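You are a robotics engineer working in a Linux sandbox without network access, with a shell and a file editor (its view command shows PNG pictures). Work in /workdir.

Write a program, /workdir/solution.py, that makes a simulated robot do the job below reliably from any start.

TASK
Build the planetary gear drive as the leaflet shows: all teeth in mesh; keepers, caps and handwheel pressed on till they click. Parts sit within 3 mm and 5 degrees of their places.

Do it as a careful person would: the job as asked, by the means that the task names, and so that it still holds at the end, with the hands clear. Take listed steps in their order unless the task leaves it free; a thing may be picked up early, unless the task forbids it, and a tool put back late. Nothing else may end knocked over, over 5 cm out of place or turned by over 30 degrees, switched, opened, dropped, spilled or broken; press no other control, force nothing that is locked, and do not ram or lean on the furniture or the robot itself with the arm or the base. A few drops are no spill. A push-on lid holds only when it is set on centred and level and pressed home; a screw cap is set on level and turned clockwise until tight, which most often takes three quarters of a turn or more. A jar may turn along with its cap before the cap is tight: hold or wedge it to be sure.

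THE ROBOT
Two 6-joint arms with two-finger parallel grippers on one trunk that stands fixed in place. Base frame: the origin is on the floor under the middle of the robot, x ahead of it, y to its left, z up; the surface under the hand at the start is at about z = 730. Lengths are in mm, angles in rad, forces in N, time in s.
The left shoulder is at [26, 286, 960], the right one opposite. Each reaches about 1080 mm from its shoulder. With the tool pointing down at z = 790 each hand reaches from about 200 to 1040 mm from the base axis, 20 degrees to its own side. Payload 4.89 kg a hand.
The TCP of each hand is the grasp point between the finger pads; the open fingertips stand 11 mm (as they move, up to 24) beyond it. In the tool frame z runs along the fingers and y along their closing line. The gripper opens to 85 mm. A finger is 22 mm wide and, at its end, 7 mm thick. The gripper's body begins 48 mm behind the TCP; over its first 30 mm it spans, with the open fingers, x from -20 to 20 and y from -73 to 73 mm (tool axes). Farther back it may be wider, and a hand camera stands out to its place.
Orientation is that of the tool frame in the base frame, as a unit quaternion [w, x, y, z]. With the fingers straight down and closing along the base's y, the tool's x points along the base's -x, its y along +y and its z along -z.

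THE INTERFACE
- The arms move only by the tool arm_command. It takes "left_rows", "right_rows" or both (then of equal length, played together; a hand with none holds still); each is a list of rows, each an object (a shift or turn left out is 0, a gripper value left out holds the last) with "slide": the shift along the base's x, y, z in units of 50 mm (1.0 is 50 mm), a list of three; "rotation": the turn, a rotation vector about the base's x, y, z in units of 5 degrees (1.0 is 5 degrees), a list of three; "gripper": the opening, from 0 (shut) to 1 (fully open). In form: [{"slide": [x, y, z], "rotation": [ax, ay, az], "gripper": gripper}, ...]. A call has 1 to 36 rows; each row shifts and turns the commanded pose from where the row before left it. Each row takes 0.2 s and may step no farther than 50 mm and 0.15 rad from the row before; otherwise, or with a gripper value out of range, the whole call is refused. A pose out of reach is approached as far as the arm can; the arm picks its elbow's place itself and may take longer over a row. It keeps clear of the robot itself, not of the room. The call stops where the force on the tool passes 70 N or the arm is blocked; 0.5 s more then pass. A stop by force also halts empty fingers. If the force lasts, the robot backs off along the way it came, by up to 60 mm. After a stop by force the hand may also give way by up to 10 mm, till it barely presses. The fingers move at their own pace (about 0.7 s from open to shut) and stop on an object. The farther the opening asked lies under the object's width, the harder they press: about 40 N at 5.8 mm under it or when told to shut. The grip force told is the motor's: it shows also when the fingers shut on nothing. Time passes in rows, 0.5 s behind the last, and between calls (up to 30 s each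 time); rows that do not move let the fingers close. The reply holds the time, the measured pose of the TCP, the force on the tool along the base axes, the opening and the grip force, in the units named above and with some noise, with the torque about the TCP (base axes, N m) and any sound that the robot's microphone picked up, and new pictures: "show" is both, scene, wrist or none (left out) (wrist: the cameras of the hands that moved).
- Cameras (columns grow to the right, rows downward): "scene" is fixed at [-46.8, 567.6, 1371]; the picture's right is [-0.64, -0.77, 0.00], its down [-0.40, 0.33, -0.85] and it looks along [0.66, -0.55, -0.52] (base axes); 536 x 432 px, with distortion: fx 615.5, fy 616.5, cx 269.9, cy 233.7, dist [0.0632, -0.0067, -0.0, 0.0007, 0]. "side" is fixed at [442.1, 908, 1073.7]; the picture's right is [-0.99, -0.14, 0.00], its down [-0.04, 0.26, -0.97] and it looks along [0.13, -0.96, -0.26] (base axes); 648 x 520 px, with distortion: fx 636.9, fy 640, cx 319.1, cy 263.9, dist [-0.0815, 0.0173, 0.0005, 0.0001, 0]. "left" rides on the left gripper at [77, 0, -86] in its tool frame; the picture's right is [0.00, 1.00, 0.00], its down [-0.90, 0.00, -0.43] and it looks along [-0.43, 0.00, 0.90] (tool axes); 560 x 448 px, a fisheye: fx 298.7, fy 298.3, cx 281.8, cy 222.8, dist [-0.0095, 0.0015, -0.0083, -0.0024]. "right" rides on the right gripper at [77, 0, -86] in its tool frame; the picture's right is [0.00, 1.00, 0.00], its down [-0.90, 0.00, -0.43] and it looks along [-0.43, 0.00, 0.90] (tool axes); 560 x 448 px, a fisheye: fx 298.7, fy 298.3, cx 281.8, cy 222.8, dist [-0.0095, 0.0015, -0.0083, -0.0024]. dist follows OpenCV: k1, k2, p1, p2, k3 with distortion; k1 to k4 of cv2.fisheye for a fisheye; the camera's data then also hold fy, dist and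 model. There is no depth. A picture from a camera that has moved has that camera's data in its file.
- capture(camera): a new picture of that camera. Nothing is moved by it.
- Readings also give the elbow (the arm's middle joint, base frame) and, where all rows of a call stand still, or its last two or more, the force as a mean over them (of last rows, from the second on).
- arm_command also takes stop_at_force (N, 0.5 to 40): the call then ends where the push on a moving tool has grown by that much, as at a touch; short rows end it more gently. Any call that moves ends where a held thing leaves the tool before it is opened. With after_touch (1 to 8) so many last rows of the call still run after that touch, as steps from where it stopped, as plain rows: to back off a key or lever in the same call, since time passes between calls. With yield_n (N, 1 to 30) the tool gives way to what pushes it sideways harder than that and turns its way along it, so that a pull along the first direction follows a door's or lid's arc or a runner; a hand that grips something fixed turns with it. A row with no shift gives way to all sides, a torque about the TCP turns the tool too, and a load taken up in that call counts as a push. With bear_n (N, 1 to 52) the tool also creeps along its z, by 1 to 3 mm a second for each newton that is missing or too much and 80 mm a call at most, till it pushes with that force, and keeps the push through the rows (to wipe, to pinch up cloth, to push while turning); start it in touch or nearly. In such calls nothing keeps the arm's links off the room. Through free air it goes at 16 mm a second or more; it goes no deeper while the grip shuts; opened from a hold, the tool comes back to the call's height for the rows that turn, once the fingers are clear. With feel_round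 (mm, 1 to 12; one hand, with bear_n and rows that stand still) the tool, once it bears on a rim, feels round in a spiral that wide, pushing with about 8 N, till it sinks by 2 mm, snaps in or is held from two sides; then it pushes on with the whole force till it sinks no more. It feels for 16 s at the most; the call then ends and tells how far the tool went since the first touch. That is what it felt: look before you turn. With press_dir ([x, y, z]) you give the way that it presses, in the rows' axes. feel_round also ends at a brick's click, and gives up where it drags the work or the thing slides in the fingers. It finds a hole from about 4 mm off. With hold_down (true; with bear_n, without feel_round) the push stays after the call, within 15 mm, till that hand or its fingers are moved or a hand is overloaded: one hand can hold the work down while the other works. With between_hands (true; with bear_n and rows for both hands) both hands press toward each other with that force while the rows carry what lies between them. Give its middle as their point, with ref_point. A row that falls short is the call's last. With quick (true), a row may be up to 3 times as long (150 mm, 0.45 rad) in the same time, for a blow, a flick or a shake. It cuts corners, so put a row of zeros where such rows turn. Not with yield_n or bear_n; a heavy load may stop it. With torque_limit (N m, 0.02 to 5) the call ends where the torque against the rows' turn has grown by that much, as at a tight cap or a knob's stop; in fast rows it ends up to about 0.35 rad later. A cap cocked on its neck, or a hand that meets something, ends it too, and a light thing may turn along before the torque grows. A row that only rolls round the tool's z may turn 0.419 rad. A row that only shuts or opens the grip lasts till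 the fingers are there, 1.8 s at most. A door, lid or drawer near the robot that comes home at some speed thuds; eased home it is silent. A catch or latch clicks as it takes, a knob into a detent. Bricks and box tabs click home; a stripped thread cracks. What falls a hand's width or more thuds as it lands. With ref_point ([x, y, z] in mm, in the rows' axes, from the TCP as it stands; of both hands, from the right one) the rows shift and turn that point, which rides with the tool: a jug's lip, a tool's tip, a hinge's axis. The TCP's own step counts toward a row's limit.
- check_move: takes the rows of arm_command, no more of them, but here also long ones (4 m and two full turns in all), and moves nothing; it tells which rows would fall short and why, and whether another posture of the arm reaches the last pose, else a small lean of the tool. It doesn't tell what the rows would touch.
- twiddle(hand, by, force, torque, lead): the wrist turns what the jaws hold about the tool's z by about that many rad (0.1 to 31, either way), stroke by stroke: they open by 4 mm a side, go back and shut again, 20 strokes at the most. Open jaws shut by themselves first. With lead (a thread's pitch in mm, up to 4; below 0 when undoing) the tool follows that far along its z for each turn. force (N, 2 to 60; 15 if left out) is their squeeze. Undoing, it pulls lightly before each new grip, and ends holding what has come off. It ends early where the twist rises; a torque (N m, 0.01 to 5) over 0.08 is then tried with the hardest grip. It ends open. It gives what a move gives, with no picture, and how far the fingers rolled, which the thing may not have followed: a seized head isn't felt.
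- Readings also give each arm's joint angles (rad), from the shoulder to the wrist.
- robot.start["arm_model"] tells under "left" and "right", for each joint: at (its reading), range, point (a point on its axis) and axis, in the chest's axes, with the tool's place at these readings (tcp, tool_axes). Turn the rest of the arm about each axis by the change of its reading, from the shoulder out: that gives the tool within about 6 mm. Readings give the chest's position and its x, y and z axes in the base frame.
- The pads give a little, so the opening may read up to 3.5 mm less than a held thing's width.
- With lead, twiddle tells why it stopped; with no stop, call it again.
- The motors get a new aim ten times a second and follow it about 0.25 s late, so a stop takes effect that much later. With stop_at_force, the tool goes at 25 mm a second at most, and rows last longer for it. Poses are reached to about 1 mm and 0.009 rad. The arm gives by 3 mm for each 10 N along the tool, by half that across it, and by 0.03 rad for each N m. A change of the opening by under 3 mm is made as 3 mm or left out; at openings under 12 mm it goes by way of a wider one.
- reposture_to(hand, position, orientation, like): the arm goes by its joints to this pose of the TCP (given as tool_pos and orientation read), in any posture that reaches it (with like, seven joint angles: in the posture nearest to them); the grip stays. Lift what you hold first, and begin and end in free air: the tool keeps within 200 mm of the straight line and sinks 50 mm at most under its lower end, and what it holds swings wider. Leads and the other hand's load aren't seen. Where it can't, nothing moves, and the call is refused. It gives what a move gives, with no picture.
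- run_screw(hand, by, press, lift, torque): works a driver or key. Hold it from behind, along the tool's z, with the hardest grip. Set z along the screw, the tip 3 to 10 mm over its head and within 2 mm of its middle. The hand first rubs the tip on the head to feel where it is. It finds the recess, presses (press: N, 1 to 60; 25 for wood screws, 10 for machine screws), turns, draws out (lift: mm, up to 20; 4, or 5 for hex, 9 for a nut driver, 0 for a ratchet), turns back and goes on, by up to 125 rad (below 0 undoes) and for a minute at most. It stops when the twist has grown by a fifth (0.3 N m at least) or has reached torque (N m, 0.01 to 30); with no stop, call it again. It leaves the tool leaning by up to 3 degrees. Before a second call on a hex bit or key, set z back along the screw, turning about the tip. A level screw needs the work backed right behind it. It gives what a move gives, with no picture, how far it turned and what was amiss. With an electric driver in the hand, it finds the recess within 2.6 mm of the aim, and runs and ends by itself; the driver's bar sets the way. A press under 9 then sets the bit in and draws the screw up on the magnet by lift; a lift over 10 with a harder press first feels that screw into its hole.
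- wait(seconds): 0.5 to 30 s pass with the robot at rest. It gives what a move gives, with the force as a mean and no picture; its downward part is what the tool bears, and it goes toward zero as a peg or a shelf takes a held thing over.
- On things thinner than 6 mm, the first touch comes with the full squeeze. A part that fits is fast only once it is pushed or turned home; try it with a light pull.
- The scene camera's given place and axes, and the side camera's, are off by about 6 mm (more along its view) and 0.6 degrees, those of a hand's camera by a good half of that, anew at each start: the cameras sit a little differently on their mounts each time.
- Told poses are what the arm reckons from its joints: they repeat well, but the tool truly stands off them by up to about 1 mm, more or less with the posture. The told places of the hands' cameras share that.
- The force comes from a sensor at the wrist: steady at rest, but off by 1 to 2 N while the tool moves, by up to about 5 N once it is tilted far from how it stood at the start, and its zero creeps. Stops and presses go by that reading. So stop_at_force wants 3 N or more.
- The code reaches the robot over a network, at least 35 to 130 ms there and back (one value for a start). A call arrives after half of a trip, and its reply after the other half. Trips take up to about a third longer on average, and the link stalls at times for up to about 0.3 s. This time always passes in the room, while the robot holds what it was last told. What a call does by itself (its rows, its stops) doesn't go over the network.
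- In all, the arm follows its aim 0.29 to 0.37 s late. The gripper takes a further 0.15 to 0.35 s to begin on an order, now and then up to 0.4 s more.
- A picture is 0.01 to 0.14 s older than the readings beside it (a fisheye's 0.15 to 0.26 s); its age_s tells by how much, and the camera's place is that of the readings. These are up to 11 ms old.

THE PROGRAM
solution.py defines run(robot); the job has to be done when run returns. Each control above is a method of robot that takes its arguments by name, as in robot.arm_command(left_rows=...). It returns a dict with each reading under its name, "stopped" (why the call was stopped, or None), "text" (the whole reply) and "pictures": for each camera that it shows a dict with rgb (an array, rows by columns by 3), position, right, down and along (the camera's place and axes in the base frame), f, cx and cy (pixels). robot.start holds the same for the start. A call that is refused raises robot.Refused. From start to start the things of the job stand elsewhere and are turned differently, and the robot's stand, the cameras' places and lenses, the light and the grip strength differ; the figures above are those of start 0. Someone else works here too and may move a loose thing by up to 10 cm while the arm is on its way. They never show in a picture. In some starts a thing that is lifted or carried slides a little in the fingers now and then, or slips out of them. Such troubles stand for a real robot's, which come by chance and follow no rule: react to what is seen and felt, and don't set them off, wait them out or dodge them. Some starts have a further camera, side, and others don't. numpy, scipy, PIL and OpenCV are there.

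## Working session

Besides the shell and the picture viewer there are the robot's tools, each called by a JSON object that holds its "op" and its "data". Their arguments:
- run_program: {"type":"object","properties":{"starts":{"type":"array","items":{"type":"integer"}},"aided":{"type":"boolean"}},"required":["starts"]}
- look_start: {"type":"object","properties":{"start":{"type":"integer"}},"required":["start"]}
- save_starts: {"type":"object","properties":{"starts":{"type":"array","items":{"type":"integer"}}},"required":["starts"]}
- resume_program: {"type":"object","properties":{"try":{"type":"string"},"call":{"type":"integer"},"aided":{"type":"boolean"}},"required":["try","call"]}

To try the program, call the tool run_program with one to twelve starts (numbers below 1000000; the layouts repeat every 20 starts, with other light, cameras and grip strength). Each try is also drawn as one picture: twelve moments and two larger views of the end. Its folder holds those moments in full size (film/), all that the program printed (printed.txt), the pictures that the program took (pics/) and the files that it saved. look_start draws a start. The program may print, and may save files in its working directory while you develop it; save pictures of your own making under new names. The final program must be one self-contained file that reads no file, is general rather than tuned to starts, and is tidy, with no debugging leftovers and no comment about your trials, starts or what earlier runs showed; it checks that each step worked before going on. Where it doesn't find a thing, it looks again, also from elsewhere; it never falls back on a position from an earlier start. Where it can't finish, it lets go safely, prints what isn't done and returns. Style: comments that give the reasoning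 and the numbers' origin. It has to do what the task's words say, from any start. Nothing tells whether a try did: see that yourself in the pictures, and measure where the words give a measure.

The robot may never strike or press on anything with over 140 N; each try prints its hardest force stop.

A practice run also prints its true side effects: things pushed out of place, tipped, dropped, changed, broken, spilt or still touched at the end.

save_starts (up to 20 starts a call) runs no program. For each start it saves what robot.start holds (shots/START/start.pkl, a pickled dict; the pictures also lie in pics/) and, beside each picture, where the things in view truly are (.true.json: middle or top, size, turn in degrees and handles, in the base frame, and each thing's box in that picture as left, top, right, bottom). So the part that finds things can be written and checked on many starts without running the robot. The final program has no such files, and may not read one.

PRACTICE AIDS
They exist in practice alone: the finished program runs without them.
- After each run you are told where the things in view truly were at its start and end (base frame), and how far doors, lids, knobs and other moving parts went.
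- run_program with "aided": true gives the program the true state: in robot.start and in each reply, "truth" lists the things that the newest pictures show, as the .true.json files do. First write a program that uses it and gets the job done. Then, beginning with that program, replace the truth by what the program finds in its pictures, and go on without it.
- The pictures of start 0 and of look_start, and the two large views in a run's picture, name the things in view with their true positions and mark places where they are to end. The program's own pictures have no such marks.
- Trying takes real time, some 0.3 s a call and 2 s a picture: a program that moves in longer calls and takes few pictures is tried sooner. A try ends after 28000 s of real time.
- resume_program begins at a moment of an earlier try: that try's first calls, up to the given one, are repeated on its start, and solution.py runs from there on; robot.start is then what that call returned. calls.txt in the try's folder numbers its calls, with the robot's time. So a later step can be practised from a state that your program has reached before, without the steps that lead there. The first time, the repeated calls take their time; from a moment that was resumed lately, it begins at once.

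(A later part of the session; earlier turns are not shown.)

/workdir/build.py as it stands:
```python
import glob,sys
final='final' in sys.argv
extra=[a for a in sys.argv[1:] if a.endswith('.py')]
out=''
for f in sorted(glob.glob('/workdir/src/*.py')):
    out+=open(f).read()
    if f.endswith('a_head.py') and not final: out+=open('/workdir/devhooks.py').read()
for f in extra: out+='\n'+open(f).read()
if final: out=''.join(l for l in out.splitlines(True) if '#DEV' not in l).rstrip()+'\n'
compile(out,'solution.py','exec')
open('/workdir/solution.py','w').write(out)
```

View /workdir/runs/054_start73/film.png

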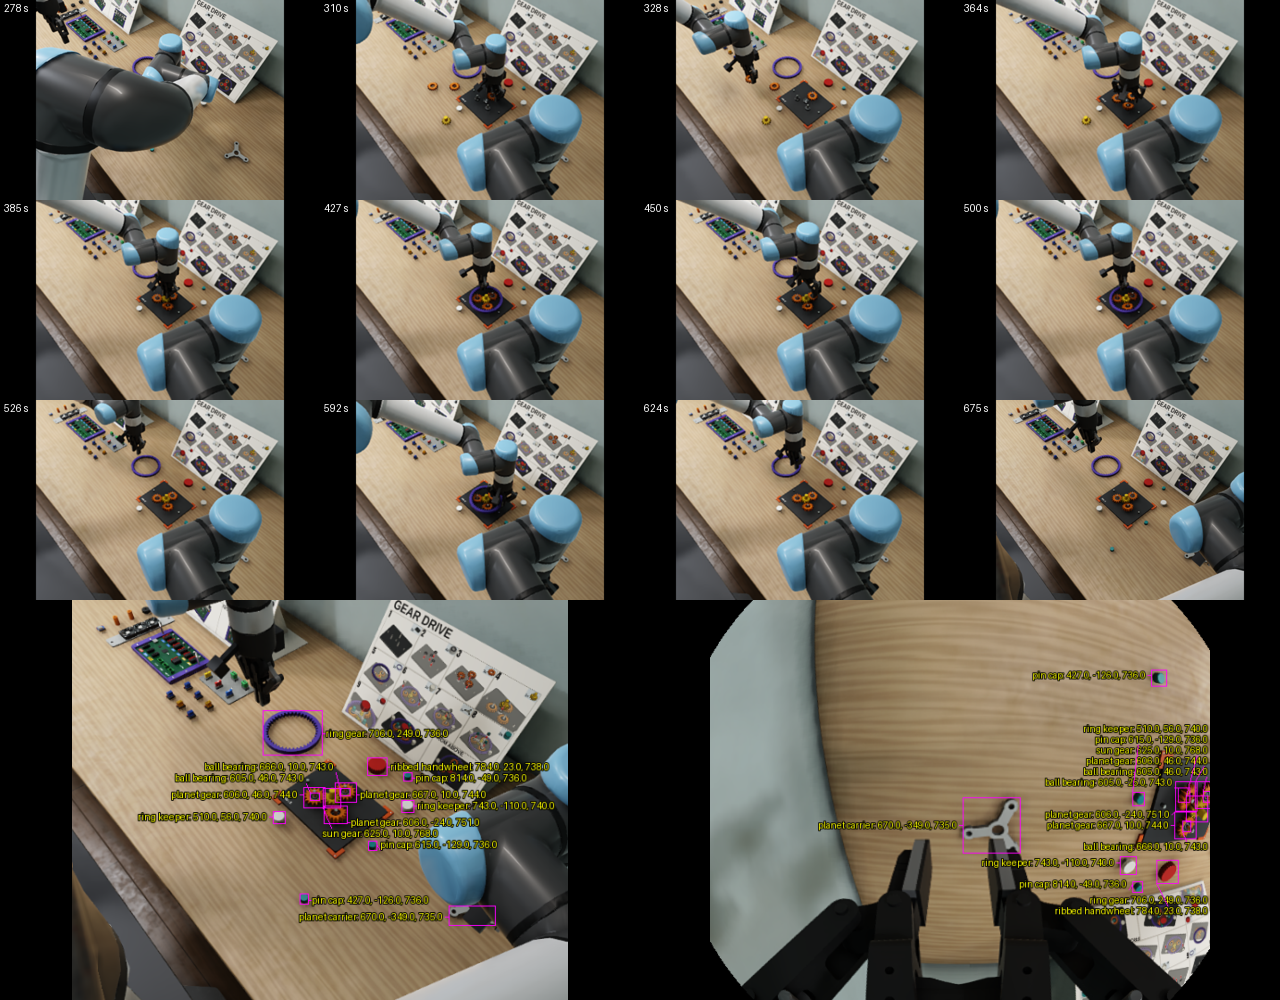

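```bash
cd /workdir && head -30 runs/054_start73/trace.txt | cut -c1-260; ls runs | tail -30; ls runs/054_start73/pics | head -30
```

```text
212 t394 l n2  pos[625.6    9.9  849.49] yaw1 F[0.1, 0.4, -0.6] M[-0.05, 0.02, 0.0] w85.1 g0 
213 t396 l n4  pos[625.6    9.9  849.49] yaw0 F[0.2, 0.1, -0.6] M[-0.02, 0.04, 0.0] w85.1 g0 
# TROUBLE the left arm: it fell short
214 t397 l n2  pos[625.5    9.5  827.99] yaw-0 F[-0.1, 0.2, -0.4] M[-0.04, -0.01, 0.03] w85.1 g0 
215 t398 l n1  pos[625.5    9.6  827.99] yaw0 F[-0.2, 0.3, -0.2] M[-0.05, -0.02, 0.01] w85.1 g0 
   view 0
# teeth [0.07 0.04 0.06] 0.06
216 t400 l n5  pos[701.8   10.   923.69] yaw0 F[-0.2, 0.4, -0.6] M[-0.07, -0.01, 0.0] w85.1 g0 
217 t401 l n1  pos[701.7    9.9  923.69] yaw0 F[-0.1, 0.1, -0.6] M[-0.03, -0.01, 0.0] w85.1 g0 
   view 1
# NOT AT [625.36   9.83 730.    -0.  ]
218 t404 l n8  pos[780.6  237.   923.99] yaw0 F[-0.3, 0.1, -0.6] M[-0.01, -0.04, 0.02] w85.1 g0 
219 t405 l n1  pos[780.8  237.   923.89] yaw0 F[-0.2, 0.3, -0.6] M[-0.05, -0.03, 0.01] w85.1 g0 
   view 2
# grip ring 1 [701.64 304.95 756.91   0.04] merit 4.96
220 t408 l n5  pos[701.8  304.3  806.09] yaw0 F[0.1, 0.1, 0.0] M[-0.01, 0.01, 0.01] w27.2 g0 
221 t409 l n1  pos[701.9  304.2  805.99] yaw2 F[0.1, 0.2, 0.0] M[-0.02, 0.0, 0.01] w27.2 g0 
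   view 3
# hover ring [704.16 237.6  730.    -0.04] near-over [-0.33 -0.33  0.    0.  ] 0.62
222 t411 l n1  pos[701.9  304.2  805.99] yaw2 F[0.1, 0.5, 0.0] M[-0.06, 0.0, 0.02] w27.2 g0 
223 t414 l n14 {'stop_at_force': 6} pos[701.5  304.5  756.59] yaw2 F[-0.1, 0.0, -0.2] M[0.0, -0.01, 0.02] w27.2 g0 
224 t415 l n1  pos[701.5  304.4  756.49] yaw2 F[-0.3, 0.4, 0.1] M[-0.16, -0.03, 0.03] w15.2 g34 
225 t416 l n1  pos[701.5  304.4  756.59] yaw2 F[-0.2, 0.3, -0.1] M[-0.03, -0.01, 0.01] w15.2 g34 
   view 4
# gripped 15.2 held [ -0.56 -67.81 -26.91  -0.08] moved [ 0.37 -0.6   0.   -0.  ] 0.56
226 t418 l n5  pos[701.1  304.3  858.89] yaw2 F[-0.4, 0.3, -1.2] M[-0.01, -0.05, 0.0] w15.2 g34 
# grip ring 1 [654.06  70.82 764.91  -0.44] merit 4.56
227 t421 l n7  pos[654.8   70.7  858.49] yaw2 F[-0.5, 0.6, -0.8] M[-0.03, -0.07, 0.01] w15.2 g34 
228 t422 l n1  pos[654.8   71.   858.39] yaw-25 F[-0.7, 0.3, -0.8] M[0.0, -0.1, 0.0] w15.2 g35 
   view 5
045_start73
045_start88
045_start90
046_start140
046_start141
046_start142
046_start143
046_start144
046_start145
046_start146
046_start147
046_start148
046_start149
047_start90
048_start73
049_start88
050_start88
051_start88
052_start150
052_start151
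052_start152
052_start153
052_start154
052_start155
052_start156
052_start157
052_start158
052_start159
053_start90
054_start73
253_left.json
253_left.png
257_left.json
257_left.png
259_left.json
259_left.png
261_left.json
261_left.png
264_left.json
264_left.png
268_left.json
268_left.png
271_left.json
271_left.png
273_left.json
273_left.png
278_left.json
278_left.png
286_left.json
286_left.png
289_left.json
289_left.png
291_left.json
291_left.png
295_left.json
295_left.png
299_left.json
299_left.png
302_left.json
302_left.png
```

```bash
cd /workdir && cat runs/045_start73/printed.txt; grep -n "STEP" runs/045_start73/trace.txt; sed -n '/STEP 7 /,/STEP 9 /p' runs/045_start73/trace.txt | cut -c1-230 | head -70
```

```text
Step 4: the bearing is no longer where it was seen.
The drive is built.
92:# STEP 0 after call 62
125:# STEP 1 after call 79
156:# STEP 2 after call 95
187:# STEP 3 after call 111
250:# STEP 4 after call 144
284:# STEP 5 after call 162
315:# STEP 6 after call 178
346:# STEP 7 after call 194
379:# STEP 8 after call 211
410:# STEP 9 after call 227
451:# STEP 10 after call 249
487:# STEP 11 after call 268
520:# STEP 12 after call 285
551:# STEP 13 after call 301
584:# STEP 14 after call 318
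615:# STEP 15 after call 334
# STEP 7 after call 194
195 t369 l n6  pos[508.6   48.2  868.99] yaw30 F[0.1, 0.1, -0.6] M[0.0, 0.03, 0.0] w85.1 g0 
196 t370 l n1  pos[508.7   48.   868.89] yaw0 F[-0.2, 0.2, -0.7] M[-0.03, -0.02, 0.01] w85.1 g0 
   view 70
# grip sun -1 [431.85  48.11 772.4    0.01] merit 4.99
197 t372 l n4  pos[432.2   47.9  805.89] yaw0 F[0.0, 0.1, -0.2] M[-0.01, 0.01, 0.01] w27.9 g0 
198 t373 l n1  pos[432.4   47.9  805.89] yaw0 F[0.0, 0.3, -0.5] M[-0.03, 0.0, 0.01] w27.9 g0 
   view 71
# hover sun [431.85  48.11 730.     0.01] near-over [-0.61 -0.1   0.   -0.  ] 0.44
199 t374 l n1  pos[432.4   47.9  805.89] yaw0 F[0.1, 0.2, -0.2] M[-0.03, 0.02, 0.0] w27.9 g0 
200 t377 l n10 {'stop_at_force': 6} pos[432.1   48.2  772.49] yaw0 F[-0.4, 0.2, -0.2] M[-0.03, -0.04, 0.01] w27.9 g0 
201 t378 l n1  pos[432.1   48.1  772.49] yaw0 F[-0.1, 0.1, -0.3] M[-0.01, 0.01, 0.02] w15.6 g38 
202 t379 l n1  pos[432.1   48.1  772.49] yaw0 F[-0.2, 0.3, -0.1] M[-0.04, -0.03, 0.02] w15.6 g38 
   view 72
# gripped 15.6 held [ -1.3    0.01 -42.77  -0.02] moved [-0.31 -0.13  0.   -0.02] 0.44
203 t381 l n3  pos[431.8   48.4  825.29] yaw0 F[0.0, 0.1, -0.6] M[-0.02, 0.0, 0.0] w15.6 g38 
# grip sun -1 [625.36   9.83 780.4   -0.  ] merit 5.0
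204 t383 l n6  pos[627.     9.5  825.29] yaw0 F[-0.4, 0.4, -0.5] M[-0.06, -0.05, 0.0] w15.6 g38 
205 t384 l n1  pos[626.8    9.6  825.29] yaw1 F[-0.3, 0.4, -0.4] M[-0.08, -0.02, 0.01] w15.6 g39 
   view 73
# held [-0.08 -0.13  0.    0.  ] 0.35 0.35 15.6
206 t386 l n4  pos[627.5   10.6  795.79] yaw1 F[0.1, 0.3, -0.5] M[-0.04, 0.02, 0.02] w15.6 g38 
# aim [627.15  10.34 780.7    0.02] reading-aim [ 0.35  0.26 15.09] plate change [ 0.5   0.49 -0.07 -0.  ]
207 t388 l n18 {'stop_at_force': 8} pos[626.8   10.6  789.69] yaw1 F[-0.5, 0.2, -0.7] M[-0.01, -0.02, 0.0] w15.6 g38 stopped in row 8 (left hand): the force on the tool changed by as much as was asked; the commanded pose now lies 
# seat gap 8.99 [-0.5  0.2 -0.7]
208 t391 l n14 {'stop_at_force': 14} pos[626.8   10.3  780.69] yaw1 F[-0.2, 0.5, 0.8] M[-0.05, 0.02, 0.01] w15.6 g38 stopped in row 13 (left hand): the force on the tool changed by as much as was asked; the commanded pose now lies
# seat gap -0.01 [-0.2  0.5  0.8]
# seated sun [-0.35 -0.04 -0.01]
209 t392 l n1  pos[626.7   10.3  780.69] yaw1 F[0.3, 0.3, -0.3] M[-0.05, 0.05, 0.01] w21.7 g0 
210 t394 l n3  pos[626.9   10.3  814.19] yaw1 F[0.4, 0.3, -1.1] M[-0.04, 0.06, -0.01] w21.7 g0 
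211 t395 l n1  pos[626.9   10.2  814.19] yaw1 F[0.3, 0.1, -0.9] M[-0.01, 0.05, -0.01] w21.7 g0 
   view 74
# after sun [0.39 0.17 0.   0.03] 0.48 0.81
# STEP 8 after call 211
212 t398 l n9  pos[780.5  237.5  923.39] yaw1 F[-0.3, 0.1, -0.4] M[-0.02, -0.04, 0.01] w85.1 g0 
213 t398 l n1  pos[780.4  237.3  923.49] yaw0 F[-0.1, 0.2, -0.5] M[-0.04, -0.01, 0.0] w85.1 g0 
   view 75
# grip ring 1 [701.77 304.96 756.91   0.04] merit 4.96
214 t402 l n5  pos[701.4  304.5  805.99] yaw0 F[-0.4, -0.2, -0.4] M[0.03, -0.04, 0.01] w27.2 g0 
215 t402 l n1  pos[701.3  304.5  805.79] yaw2 F[-0.4, 0.0, -0.2] M[0.01, -0.04, 0.01] w27.2 g0 
   view 76
# hover ring [704.26 237.61 730.    -0.04] near-over [-0.16 -0.1   0.    0.  ] 0.62
216 t404 l n1  pos[701.3  304.5  805.79] yaw2 F[-0.1, 0.0, -0.6] M[0.01, -0.01, 0.0] w27.2 g0 
217 t407 l n14 {'stop_at_force': 6} pos[701.8  304.9  755.79] yaw2 F[-0.5, 0.1, -0.3] M[-0.01, -0.07, 0.01] w27.2 g0 
218 t409 l n1  pos[701.7  304.8  755.89] yaw2 F[-0.2, 0.2, -0.4] M[0.01, -0.03, 0.02] w15.2 g35 
219 t410 l n1  pos[701.7  304.9  755.99] yaw2 F[-0.3, 0.2, -0.5] M[0.0, -0.03, 0.02] w15.2 g34 
   view 77
# gripped 15.2 held [ -0.37 -67.71 -26.47  -0.07] moved [-0.22 -0.51  0.   -0.  ] 0.58
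220 t412 l n5  pos[701.2  305.1  857.79] yaw2 F[-0.1, 0.2, -1.3] M[0.01, -0.02, -0.01] w15.2 g35 
# grip ring 1 [654.6   70.56 764.91  -0.45] merit 4.55
221 t414 l n7  pos[655.6   70.8  857.79] yaw2 F[-0.2, 0.5, -1.3] M[-0.03, -0.03, 0.01] w15.2 g35 
222 t415 l n1  pos[655.6   70.9  857.69] yaw-26 F[-0.3, 0.5, -1.3] M[-0.03, -0.04, 0.01] w15.2 g35 
   view 78
# held [0.08 0.04 0.   0.  ] 0.55 0.54 15.2
223 t418 l n9  pos[655.3   71.3  778.99] yaw-26 F[-0.3, 0.5, -0.8] M[-0.04, -0.05, 0.01] w15.2 g34 
# aim [655.41  70.87 764.4   -0.45] reading-aim [-0.11  0.43 14.6 ] plate change [ 0.35  0.2  -0.08 -0.  ]
224 t421 l n18 {'stop_at_force': 8} pos[655.6   70.6  763.89] yaw-26 F[-0.4, 0.3, 1.0] M[-0.08, -0.18, 0.02] w15.2 g34 stopped in row 13 (left hand): the force on the tool changed by as much as was asked; the commanded pose now li
# seat gap -0.5 [-0.4  0.3  1. ]
# seated ring [ 0.19 -0.27 -0.5 ]
225 t423 l n1  pos[655.6   70.6  763.99] yaw-26 F[-0.4, 0.5, -0.1] M[-0.07, -0.04, 0.02] w20.7 g0 
226 t424 l n4  pos[655.1   71.1  814.39] yaw-26 F[0.2, 0.5, -0.8] M[-0.07, 0.03, 0.01] w21.3 g0 
227 t425 l n1  pos[655.    71.1  814.29] yaw-26 F[-0.2, 0.3, -0.8] M[-0.04, -0.01, 0.0] w21.3 g0 
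   view 79
# after ring [ 0.7  -0.79  0.    0.01] 0.63 0.96
# STEP 9 after call 227
```

```bash
cd /workdir && sed -n '160,215p' runs/054_start73/calls.txt | cut -c1-200; head -3 runs/048_start73/trace.txt | cut -c1-200; python3 - <<'E'
import cv2,numpy as np,glob
a=cv2.imread('/workdir/runs/054_start73/pics/253_left.png'); b=cv2.imread('/workdir/runs/054_start73/pics/397_left.png')
fs=sorted(glob.glob('/workdir/runs/054_start73/pics/*_left.png'))
print([f[-12:-9] for f in fs])
cv2.imwrite('/workdir/v/a.png',np.hstack([cv2.resize(a,None,fx=1.3,fy=1.3),cv2.resize(b,None,fx=1.3,fy=1.3)]))
E
```

```text
160 310.0 s arm_command
161 311.3 s arm_command
162 312.2 s arm_command
163 314.9 s arm_command
164 315.9 s arm_command
165 318.3 s arm_command
166 319.2 s arm_command
167 320.2 s arm_command
168 323.6 s arm_command
169 325.1 s arm_command
170 326.0 s arm_command
171 327.6 s arm_command
172 329.8 s arm_command
173 330.7 s arm_command
174 332.5 s arm_command
175 336.1 s arm_command
176 337.4 s arm_command
177 338.7 s arm_command
178 339.6 s arm_command
179 341.8 s arm_command
180 342.7 s arm_command
181 345.3 s arm_command
182 346.2 s arm_command
183 347.4 s arm_command
184 350.7 s arm_command
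185 352.0 s arm_command
186 353.0 s arm_command
187 354.5 s arm_command
188 356.6 s arm_command
189 357.6 s arm_command
190 359.5 s arm_command
191 361.9 s arm_command
192 363.2 s arm_command
193 364.5 s arm_command
194 365.4 s arm_command
195 367.6 s arm_command
196 368.5 s arm_command
197 370.9 s arm_command
198 371.8 s arm_command
199 373.0 s arm_command
200 375.8 s arm_command
201 377.3 s arm_command
202 378.2 s arm_command
203 379.8 s arm_command
204 381.7 s arm_command
205 382.7 s arm_command
206 384.5 s arm_command
207 386.1 s arm_command
208 388.4 s arm_command
209 390.3 s arm_command
210 391.6 s arm_command
211 392.5 s arm_command
212 394.3 s arm_command
213 395.8 s arm_command
214 396.9 s arm_command
215 397.8 s arm_command
145 t282 r n13  pos[ 400.   -379.9   999.57] yaw10 F[0.8, -0.3, 0.1] M[0.04, 0.1, -0.01] w28.3 g0 
146 t284 l n8  pos[414.1  140.6  868.89] yaw0 F[-0.4, 0.5, -0.3] M[-0.07, -0.05, 0.01] w85.1 g0 
147 t285 l n1  pos[414.1  140.7  868.89] yaw0 F[-0.2, 0.3, 0.1] M[-0.05, -0.02, 0.0] w85.1 g0 
['253', '257', '259', '261', '264', '268', '271', '273', '278', '286', '289', '291', '295', '299', '302', '304', '308', '311', '315', '324', '326', '329', '333', '336', '338', '342', '351', '353', '355', '359', '362', '367', '375', '377', '379', '384', '387', '395', '397', '400', '404']
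```

View /workdir/v/a.png

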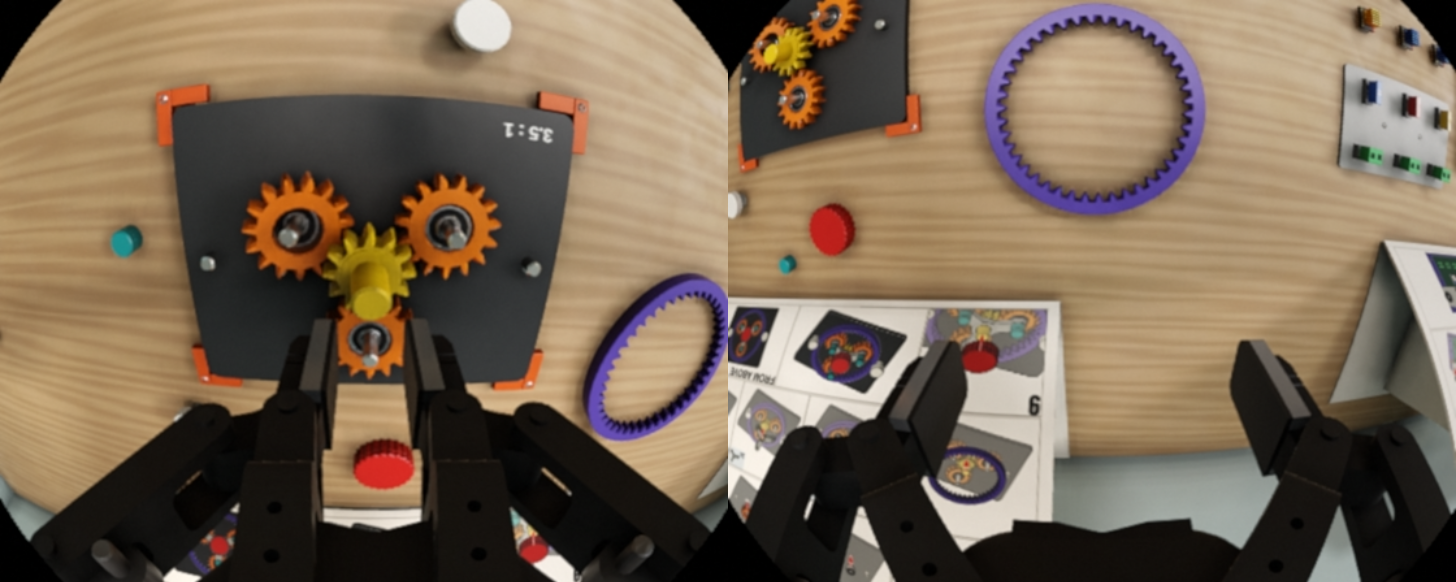

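```bash
cd /workdir && python3 build.py final && wc -l solution.py && awk 'length($0)>120' solution.py; python3 /tmp/unused.py; grep -nE "DEV|TAG|log\(|open\(|truth|checkpoint" solution.py; sed -n 1,375p solution.py
```

```text
1662 solution.py
never read: ['_', '__init__', 'run']
undefined: []
297:    log = np.log(rgb + 8)
"""Builds the planetary gear drive with two arms and their hand cameras.

The leaflet's order: four bearings, three planets, the sun, the ring, two keepers, the carrier,
three caps, the handwheel.

Each hand first calibrates its camera on the base plate and surveys its side of the table. Every
part is then measured from close by, gripped, measured again in the fingers together with the
plate, set on by feel and checked in a new picture. A step that fails is begun again.

Lengths are in mm and angles in rad. A pose is (x, y, z of the underside, yaw) in the base frame.
"""
import itertools

import cv2
import numpy as np
from scipy.optimize import least_squares
from scipy.spatial.transform import Rotation

PI = np.pi
DEG = PI / 180


def turn(angle):
    """Matrix of a turn about the vertical."""
    c, s = np.cos(angle), np.sin(angle)
    return np.array([[c, -s, 0], [s, c, 0], [0, 0, 1]])


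def heading(angle):
    return np.array([np.cos(angle), np.sin(angle), 0.0])


def wrap(angle, period=2 * PI):
    return (angle + period / 2) % period - period / 2


def apart(a, b):
    """Level distance between two places."""
    return float(np.hypot(a[0] - b[0], a[1] - b[1]))


# ---------------------------------------------------------------------------------------------
# The kit. Its sizes are those of the parts in calibrated close-up pictures.
# An outline is an array of edge points: x, y, z and the level normal nx, ny, in the part's frame.
# ---------------------------------------------------------------------------------------------

def arc(radius, z, count, centre=(0, 0), start=0.0, sweep=2 * PI):
    a = start + sweep * (np.arange(count) + 0.5) / count
    return np.c_[centre[0] + radius * np.cos(a), centre[1] + radius * np.sin(a),
                 np.full(count, float(z)), np.cos(a), np.sin(a)]


def line(a, b, z, count):
    """Points from a to b; the normal points to the right of that way."""
    a, b = np.array(a, float), np.array(b, float)
    t = (np.arange(count)[:, None] + 0.5) / count
    normal = np.array([b[1] - a[1], a[0] - b[0]]) / np.linalg.norm(b - a)
    return np.c_[a + t * (b - a), np.full(count, float(z)), np.tile(normal, (count, 1))]


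def ribbed(radius, z):
    """The handwheel's rim: 24 ribs, 0.9 mm deep."""
    a = 2 * PI * (np.arange(120) + 0.5) / 120
    r = radius + 0.45 * np.cos(24 * a)
    normal = a + np.arctan(24 * 0.45 * np.sin(24 * a) / r)
    return np.c_[r * np.cos(a), r * np.sin(a), np.full(120, float(z)), np.cos(normal), np.sin(normal)]


def around(count, *pieces):
    """The pieces and their mirror images, repeated all round."""
    half = np.vstack(pieces)
    both = np.vstack([half, half * [1, -1, 1, 1, -1]])
    turns = [turn(2 * PI * k / count)[:2, :2].T for k in range(count)]
    return np.vstack([np.c_[both[:, :2] @ m, both[:, 2], both[:, 3:] @ m] for m in turns])


ORBIT = 40.5                    # from the plate's middle to the three tall pins
PINS = [ORBIT * heading(a * DEG)[:2] for a in (0, 120, -120)]
KEEPER_PINS = [(0, 83), (0, -83)]
OUTLINE = {
    'bearing': np.vstack([arc(9.1, 11, 48), arc(5.9, 11, 32), arc(10.8, 10.8, 24), arc(4.3, 11, 12)]),
    'planet': np.vstack([arc(11.4, 11.8, 60),
                         around(15, line((19.5, 1.7), (22.5, 1.4), 11.3, 2), line((22.5, 1.4), (24.7, 0.5), 11.3, 1),
                                arc(19, 12, 1, start=7 * DEG, sweep=5 * DEG))]),
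    'sun': np.vstack([arc(7.6, 34.6, 60),
                      around(12, line((15, 1.6), (18, 1.4), 11.3, 2), line((18, 1.4), (20.3, 0.5), 11.3, 1),
                             arc(14.3, 12.5, 1, start=9 * DEG, sweep=6 * DEG))]),
    'ring': np.vstack([arc(74.8, 11.8, 168),
                       around(42, line((61, 0.5), (66, 2.2), 11.5, 2), arc(66.7, 12, 1, start=3 * DEG, sweep=DEG))]),
    'keeper': arc(13.1, 19.8, 64),
    'carrier': np.vstack([arc(8.8, 11, 30),
                          around(3, line((13.5, 7.5), (34, 7.5), 11, 10),
                                 arc(14.4, 11, 3, start=35 * DEG, sweep=25 * DEG),
                                 arc(9.2, 11, 9, (ORBIT, 0), sweep=120 * DEG), arc(4.4, 11, 7, (ORBIT, 0), sweep=PI))]),
    'cap': arc(7.8, 11.7, 48),
    'wheel': ribbed(21.2, 15.6),
}
# Lower edges, which show only on the camera's side. With them a slanted view can't mistake one rim for another.
FOOT = {
    'bearing': arc(10.9, 0.3, 40),
    'planet': around(15, line((22.5, 1.4), (19.5, 1.7), 0.7, 2), line((24.7, 0.5), (22.5, 1.4), 0.7, 2)),
    'sun': np.vstack([arc(7.8, 13, 40),
                      around(12, line((18, 1.4), (15, 1.6), 0.7, 2), line((20.3, 0.5), (18, 1.4), 0.7, 2))]),
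    'ring': arc(75, 0.2, 168),
    'keeper': arc(13.1, 13, 64),
    'carrier': around(3, line((34, 7.5), (13.5, 7.5), 0.3, 10)),
    'cap': arc(8, 0.2, 48),
    'wheel': ribbed(21.4, 0.3),
}
PERIOD = {'planet': 2 * PI / 15, 'sun': 2 * PI / 12, 'ring': 2 * PI / 42, 'carrier': 2 * PI / 3, 'wheel': 2 * PI / 24}
HEIGHT = {'bearing': 11, 'planet': 12, 'sun': 35, 'ring': 12, 'keeper': 21, 'carrier': 11, 'cap': 13, 'wheel': 16}
RADIUS = {'bearing': 11, 'planet': 25, 'sun': 20.6, 'ring': 75, 'keeper': 13, 'carrier': 49.7, 'cap': 8, 'wheel': 21.6}
# The least edge score that counts as the part. It is higher where other grey things come close.
LEAST_EDGES = {'bearing': 0.38, 'planet': 0.35, 'sun': 0.3, 'ring': 0.3,
               'keeper': 0.6, 'carrier': 0.52, 'cap': 0.35, 'wheel': 0.35}
GREY = ('bearing', 'keeper', 'carrier')     # like the plate
TABLE = 730.0                   # the task's figure; each hand refines it by a touch
PLATE_HALF = np.array([80.0, 100.0])
PLATE_THICK = 8.0
PLATE_EDGE = np.vstack([line((80, -68), (80, 68), 0, 68), line((-80, 68), (-80, -68), 0, 68),
                        line((48, 100), (-48, 100), 0, 48), line((-48, -100), (48, -100), 0, 48)])
LABEL = np.array([-68.0, 75.0, 0.0])    # the white lettering, which tells the plate's two ends apart


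# ---------------------------------------------------------------------------------------------
# Pictures
# ---------------------------------------------------------------------------------------------

TOOL_DOWN = np.diag([-1.0, 1.0, -1.0])
CAMERA_AT = np.array([77.0, 0.0, -86.0])        # in the tool frame, from the task
CAMERA_AXES = np.array([[0, 1, 0], [-0.9026, 0, -0.4305], [-0.4305, 0, 0.9026]])
FIELD = 1.02                    # the fisheye's picture is black beyond this angle
FINGER_HALF = 11.0              # half a finger's width


def tip_reach(opening):
    """How far the fingertips stand beyond the TCP: they swing on an arc, from the task's 24 mm to its 11 mm."""
    return float(np.interp(opening, [0, 12.5, 25, 42, 59, 72, 85], [24.2, 24.5, 24.1, 22.5, 19.1, 15.6, 11]))


class View:
    """A hand camera's picture. `mount` corrects the camera's told place: a shift and a turn."""

    def __init__(self, picture, opening, mount=np.zeros(6)):
        self.rgb = np.ascontiguousarray(picture['rgb'])
        self.opening = opening
        self.focal = np.array([picture['f'], picture['fy']])
        self.centre = np.array([picture['cx'], picture['cy']])
        self.lens = np.r_[np.array(picture['dist'], float)[::-1], 1.0]
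        u, _, vt = np.linalg.svd(np.array([picture[k] for k in ('right', 'down', 'along')], float))
        self.told_axes = u @ vt
        self.told_at = np.array(picture['position'], float)
        # The camera's place is read more finely than the tool's, so the hand's pose comes from it.
        self.tool_axes = self.told_axes.T @ CAMERA_AXES
        self.tcp = self.told_at - self.tool_axes @ CAMERA_AT
        self.hand = np.r_[self.tcp, np.arctan2(-self.tool_axes[0, 1], self.tool_axes[1, 1])]
        self.set_mount(mount)
        self.tensors = {}

    def set_mount(self, mount):
        self.at = self.told_at + self.told_axes.T @ mount[:3]
        self.axes = Rotation.from_rotvec(mount[3:]).as_matrix() @ self.told_axes

    def project(self, points):
        c = (points - self.at) @ self.axes.T
        r = np.hypot(c[..., 0], c[..., 1]) + 1e-9
        angle = np.minimum(np.arctan2(r, c[..., 2]), 1.3)
        bent = angle * np.polyval(self.lens, angle * angle)
        return self.centre + self.focal * c[..., :2] * (bent / r)[..., None]

    def shows(self, points):
        """Which points lie in the picture and not behind the gripper."""
        uv = self.project(points)
        height, width = self.rgb.shape[:2]
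        inside = ((uv > 3) & (uv < [width - 4, height - 4])).all(-1)
        inside &= np.linalg.norm((uv - self.centre) / self.focal, axis=-1) < FIELD
        # A line of sight is lost if it crosses the fingers' slab above their tips and outside the gap.
        ray = (points - self.told_at) @ self.tool_axes
        across = np.maximum(-ray[..., 0], 1e-6)
        slab = FINGER_HALF + 2.5
        to_tips = (tip_reach(self.opening) + 2.5 - CAMERA_AT[2]) / np.maximum(ray[..., 2], 1e-6)
        enters = (CAMERA_AT[0] - slab) / across
        leaves = np.minimum(np.minimum((CAMERA_AT[0] + slab) / across, to_tips), 1)
        finger = (enters < leaves) & (np.abs(ray[..., 1]) * leaves > self.opening / 2 - 2)
        body = (enters < 1) & (CAMERA_AT[2] + enters * ray[..., 2] < -35)
        return inside & ~finger & ~body

    def colours(self, points):
        uv = self.project(points).astype(np.float32)
        flat = uv.reshape(-1, uv.shape[-2], 2)
        return cv2.remap(self.rgb, flat, None, cv2.INTER_LINEAR).reshape(points.shape).astype(np.float32)

    def from_above(self, middle, half, z, step):
        """The level plane at height z as a map: its points, their colours and which of them show."""
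        g = np.arange(-half, half + step / 2, step)
        points = np.stack(np.broadcast_arrays(middle[0] + g[:, None], middle[1] + g[None, :], z), -1)
        return points, self.colours(points), self.shows(points)

    def tensor(self, blur):
        """Structure tensor of the colours at twice the resolution: edges of any colour count."""
        if blur not in self.tensors:
            big = cv2.resize(self.rgb.astype(np.float32), None, fx=2, fy=2, interpolation=cv2.INTER_CUBIC)
            big = cv2.GaussianBlur(big, (0, 0), 2 * blur)
            gx, gy = cv2.Sobel(big, -1, 1, 0) / 4, cv2.Sobel(big, -1, 0, 1) / 4
            mean = np.full((1, 3), 1 / 3)
            self.tensors[blur] = np.dstack([cv2.transform(m, mean) for m in (gx * gx, gx * gy, gy * gy)])
        return self.tensors[blur]


def put(points, pose):
    """Points of a part's frame in the base frame."""
    return np.asarray(points, float) @ turn(pose[3]).T + pose[:3]


def compose(frame, pose):
    """A pose that is given in another pose's frame, in the base frame."""
    return np.r_[put(pose[:3], frame), frame[3] + pose[3]]


def relative(frame, pose):
    return np.r_[(pose[:3] - frame[:3]) @ turn(frame[3]), pose[3] - frame[3]]


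def edges_at(view, points, along, blur, soft):
    """For each point, from 0 to 1: is there an edge, running along the given way?"""
    uv = view.project(points)
    t = view.project(points + 0.1 * along) - uv
    t /= np.linalg.norm(t, axis=-1, keepdims=True) + 1e-12
    j = cv2.remap(view.tensor(blur), (2 * uv + 0.5).astype(np.float32), None, cv2.INTER_LINEAR)
    lengthwise = j[..., 0] * t[..., 0] ** 2 + 2 * j[..., 1] * t[..., 0] * t[..., 1] + j[..., 2] * t[..., 1] ** 2
    crosswise = j[..., 0] + j[..., 2] - lengthwise
    edge = np.maximum(np.sqrt(np.maximum(crosswise, 0)) - np.sqrt(np.maximum(lengthwise, 0)), 0)
    return edge / (edge + soft)     # saturates, so that a few glints can't outweigh a whole outline


def edge_support(view, outline, poses, blur, soft):
    """The same for each point of an outline, in each of several poses."""
    c, s = np.cos(poses[:, 3:]), np.sin(poses[:, 3:])
    x, y, z, nx, ny = outline.T
    points = np.stack([poses[:, :1] + c * x - s * y, poses[:, 1:2] + s * x + c * y, poses[:, 2:3] + z], -1)
    along = np.stack([-s * nx - c * ny, c * nx - s * ny, np.zeros(points.shape[:2])], -1)
    return edges_at(view, points, along, blur, soft)


def visible_edges(view, kind, pose):
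    foot = FOOT[kind]
    sight = relative(pose, np.r_[view.at, 0])[:3] - foot[:, :3]
    sight = sight[:, :2] / np.linalg.norm(sight, axis=1, keepdims=True)
    outward = foot[:, :2] / np.linalg.norm(foot[:, :2], axis=1, keepdims=True)
    edges = np.vstack([OUTLINE[kind], foot[((sight * foot[:, 3:]).sum(1) > 0) & ((sight * outward).sum(1) > 0.2)]])
    return edges[view.shows(put(edges[:, :3], pose))]


def fit_part(view, kind, guess, reach):
    """The pose within `reach` (and half a tooth of yaw) whose outline best lies on edges, and its score."""
    pose = np.array(guess, float)
    outline = visible_edges(view, kind, pose)
    if len(outline) < 0.25 * len(OUTLINE[kind]):
        return pose, 0.0
    radius = np.hypot(outline[:, 0], outline[:, 1]).max()
    swing = min(PERIOD.get(kind, 0) / 2, 15 * DEG) if reach else 0
    pixel = np.linalg.norm(pose[:3] - view.at) / view.focal[0]

    def best(points, step, shifts, turns, blur, soft):
        g = np.arange(-shifts, shifts + 1) * step
        grid = np.array([(a, b, 0, 0) for a in g for b in g])
        batches = [pose + grid + [0, 0, 0, k * step / radius] for k in range(-turns, turns + 1)]
        scores = [edge_support(view, points, batch, blur, soft).mean(1) for batch in batches]
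        return np.vstack(batches)[np.argmax(np.concatenate(scores))]

    step = max(1.5 * pixel, 0.7)
    sparse = outline[np.random.default_rng(0).permutation(len(outline))[:130]]
    pose = best(sparse, step, int(np.ceil(reach / step)), int(np.ceil(swing * radius / step)), 1.0, 8)
    for fine in (step / 2, step / 3, step / 4, 0.1, 0.05):
        pose = best(outline, fine, 1, int(swing > 0), 0.7, 20)
    return pose, float(edge_support(view, outline, pose[None], 0.7, 8).mean())


def fit_tilt(view, kind, pose):
    """How far a part near this pose is tilted, by a random search in all six freedoms that narrows down."""
    edges = visible_edges(view, kind, pose)
    along = np.c_[-edges[:, 4], edges[:, 3], np.zeros(len(edges))]
    rng = np.random.default_rng(0)
    changes = np.zeros((60, 6))         # a shift, and a turn that is measured at the rim
    for number, step in zip(np.geomspace(40, 3, 20).astype(int), np.geomspace(3, 0.1, 20)):
        shake = rng.normal(0, step, (len(changes), 20, 6))
        shake[:, 0] = 0
        changes = (changes[:, None] + shake).reshape(-1, 6)
        axes = (turn(pose[3]) @ Rotation.from_rotvec(changes[:, 3:] / RADIUS[kind]).as_matrix()).transpose(0, 2, 1)
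        points = edges[:, :3] @ axes + pose[:3] + changes[:, None, :3]
        changes = changes[np.argsort(-edges_at(view, points, along @ axes, 1.0, 8).mean(1))[:number]]
    return np.hypot(*changes[0, 3:5]) / RADIUS[kind]


def tint(rgb):
    """Red and blue against green, in logarithms, so that shade drops out; and the brightness."""
    log = np.log(rgb + 8)
    return np.stack([log[..., 0] - log[..., 1], log[..., 2] - log[..., 1], log.mean(-1)], -1)


def ramp(value, zero, one):
    return np.clip((value - zero) / (one - zero), 0, 1).astype(np.float32)


def mean_under(values, stencil):
    """The mean of a map's values under the stencil, wherever it is laid."""
    return cv2.filter2D(values, -1, (stencil / stencil.sum()).astype(np.float32))


def plate_edges(view, plate, reach):
    """The plate's outline in a picture: model points, where each is seen, and its normal there."""
    model = PLATE_EDGE[:, :3].copy()
    normals = np.c_[PLATE_EDGE[:, 3:], np.zeros(len(model))] @ turn(plate[3]).T
    # On a side that faces the camera, the outline is the plate's foot.
    model[((view.at - put(model, plate)) * normals).sum(1) > 0, 2] = -PLATE_THICK
    points = put(model, plate)
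    uv = view.project(points)
    t = view.project(points + 0.1 * np.cross([0, 0, 1], normals)) - uv
    n = np.c_[t[:, 1], -t[:, 0]] / (np.linalg.norm(t, axis=1, keepdims=True) + 1e-12)
    n *= np.sign(((view.project(points + 0.1 * normals) - uv) * n).sum(1))[:, None]
    rgb = cv2.GaussianBlur(view.rgb.astype(np.float32), (0, 0), 0.7)

    def across(middles, offsets):
        return cv2.remap(rgb, np.float32(middles[:, None] + offsets[:, None] * n[:, None]), None, cv2.INTER_CUBIC)

    # Red shows the step from plate to wood best, also where the plate glares.
    offsets = np.arange(-reach - 1, reach + 1.01, 0.25)
    profile = across(uv, offsets)[..., 0]
    rise = profile[:, 8:] - profile[:, :-8]
    k = rise[:, 1:-1].argmax(1) + 1
    before, peak, after = (rise[np.arange(len(k)), k + d] for d in (-1, 0, 1))
    offset = offsets[4:-4][k] + 0.25 * np.clip((before - after) / (2 * (before - 2 * peak + after) - 1e-6), -1, 1)
    seen = uv + offset[:, None] * n
    # The step has to go from the plate's grey to wood: that leaves out shadows and the parts that hide the edge.
    inside, outside = np.moveaxis(tint(np.maximum(across(seen, np.array([-2.5, 2.5])), 0))[..., :2], 1, 0)
    good = (peak > 15) & view.shows(points) & ((outside - inside) @ [1, -1] > 0.15)
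    if good.any():
        good &= np.linalg.norm(inside - np.median(inside[good], axis=0), axis=1) < 0.15
    return model[good], seen[good], n[good]


def edge_errors(view, plate, edges):
    model, seen, normal = edges
    return ((view.project(put(model, plate)) - seen) * normal).sum(1)


def find_plate(view):
    """The plate's rough pose: a grey rectangle of its size with wood all round. None if there is none."""
    step = 4.0
    top = TABLE + PLATE_THICK
    points, rgb, shown = view.from_above(view.at + [150, 0, 0], 520, top, step)
    usual = np.median(rgb[shown & (np.linalg.norm(points - view.at, axis=-1) < 1.4 * (view.at[2] - top))], axis=0)
    warmth = (rgb[..., 0] - rgb[..., 2]) / max(usual[0] - usual[2], 20)
    wood = np.float32(np.where(shown, ramp(warmth, 0.3, 0.6), 0.5))
    grey = np.float32(np.where(shown, ramp(np.abs(warmth), 0.6, 0.3) * ramp(rgb[..., 0] / usual[0], 0.9, 0.6), 0.5))
    g = np.arange(-36, 37) * step
    grid = np.stack(np.broadcast_arrays(g[:, None], g[None, :]), -1)
    found = (0, None)
    for yaw in np.arange(-90, 90, 3) * DEG:
        outside = (np.abs(grid @ turn(yaw)[:2, :2]) - PLATE_HALF).max(-1)
        inner, frame = (outside < 0) & (outside > -40), (outside > 0) & (outside < 20)
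        score = mean_under(grey, inner) + mean_under(wood, frame) - 1
        k = np.unravel_index(score.argmax(), score.shape)
        if score[k] > found[0]:
            found = (score[k], np.r_[points[k], yaw])
    return found[1] if found[0] > 0.55 else None


def lettering(views, plate):
    """How much white print shows where the label is on a plate of this pose."""
    patch = put(LABEL + np.mgrid[-7:8, -18:19, :1].reshape(3, -1).T, plate)
    return np.median([np.std(view.colours(patch)[:, 1]) for view in views if view.shows(patch).all()] or [0])


# ---------------------------------------------------------------------------------------------
```

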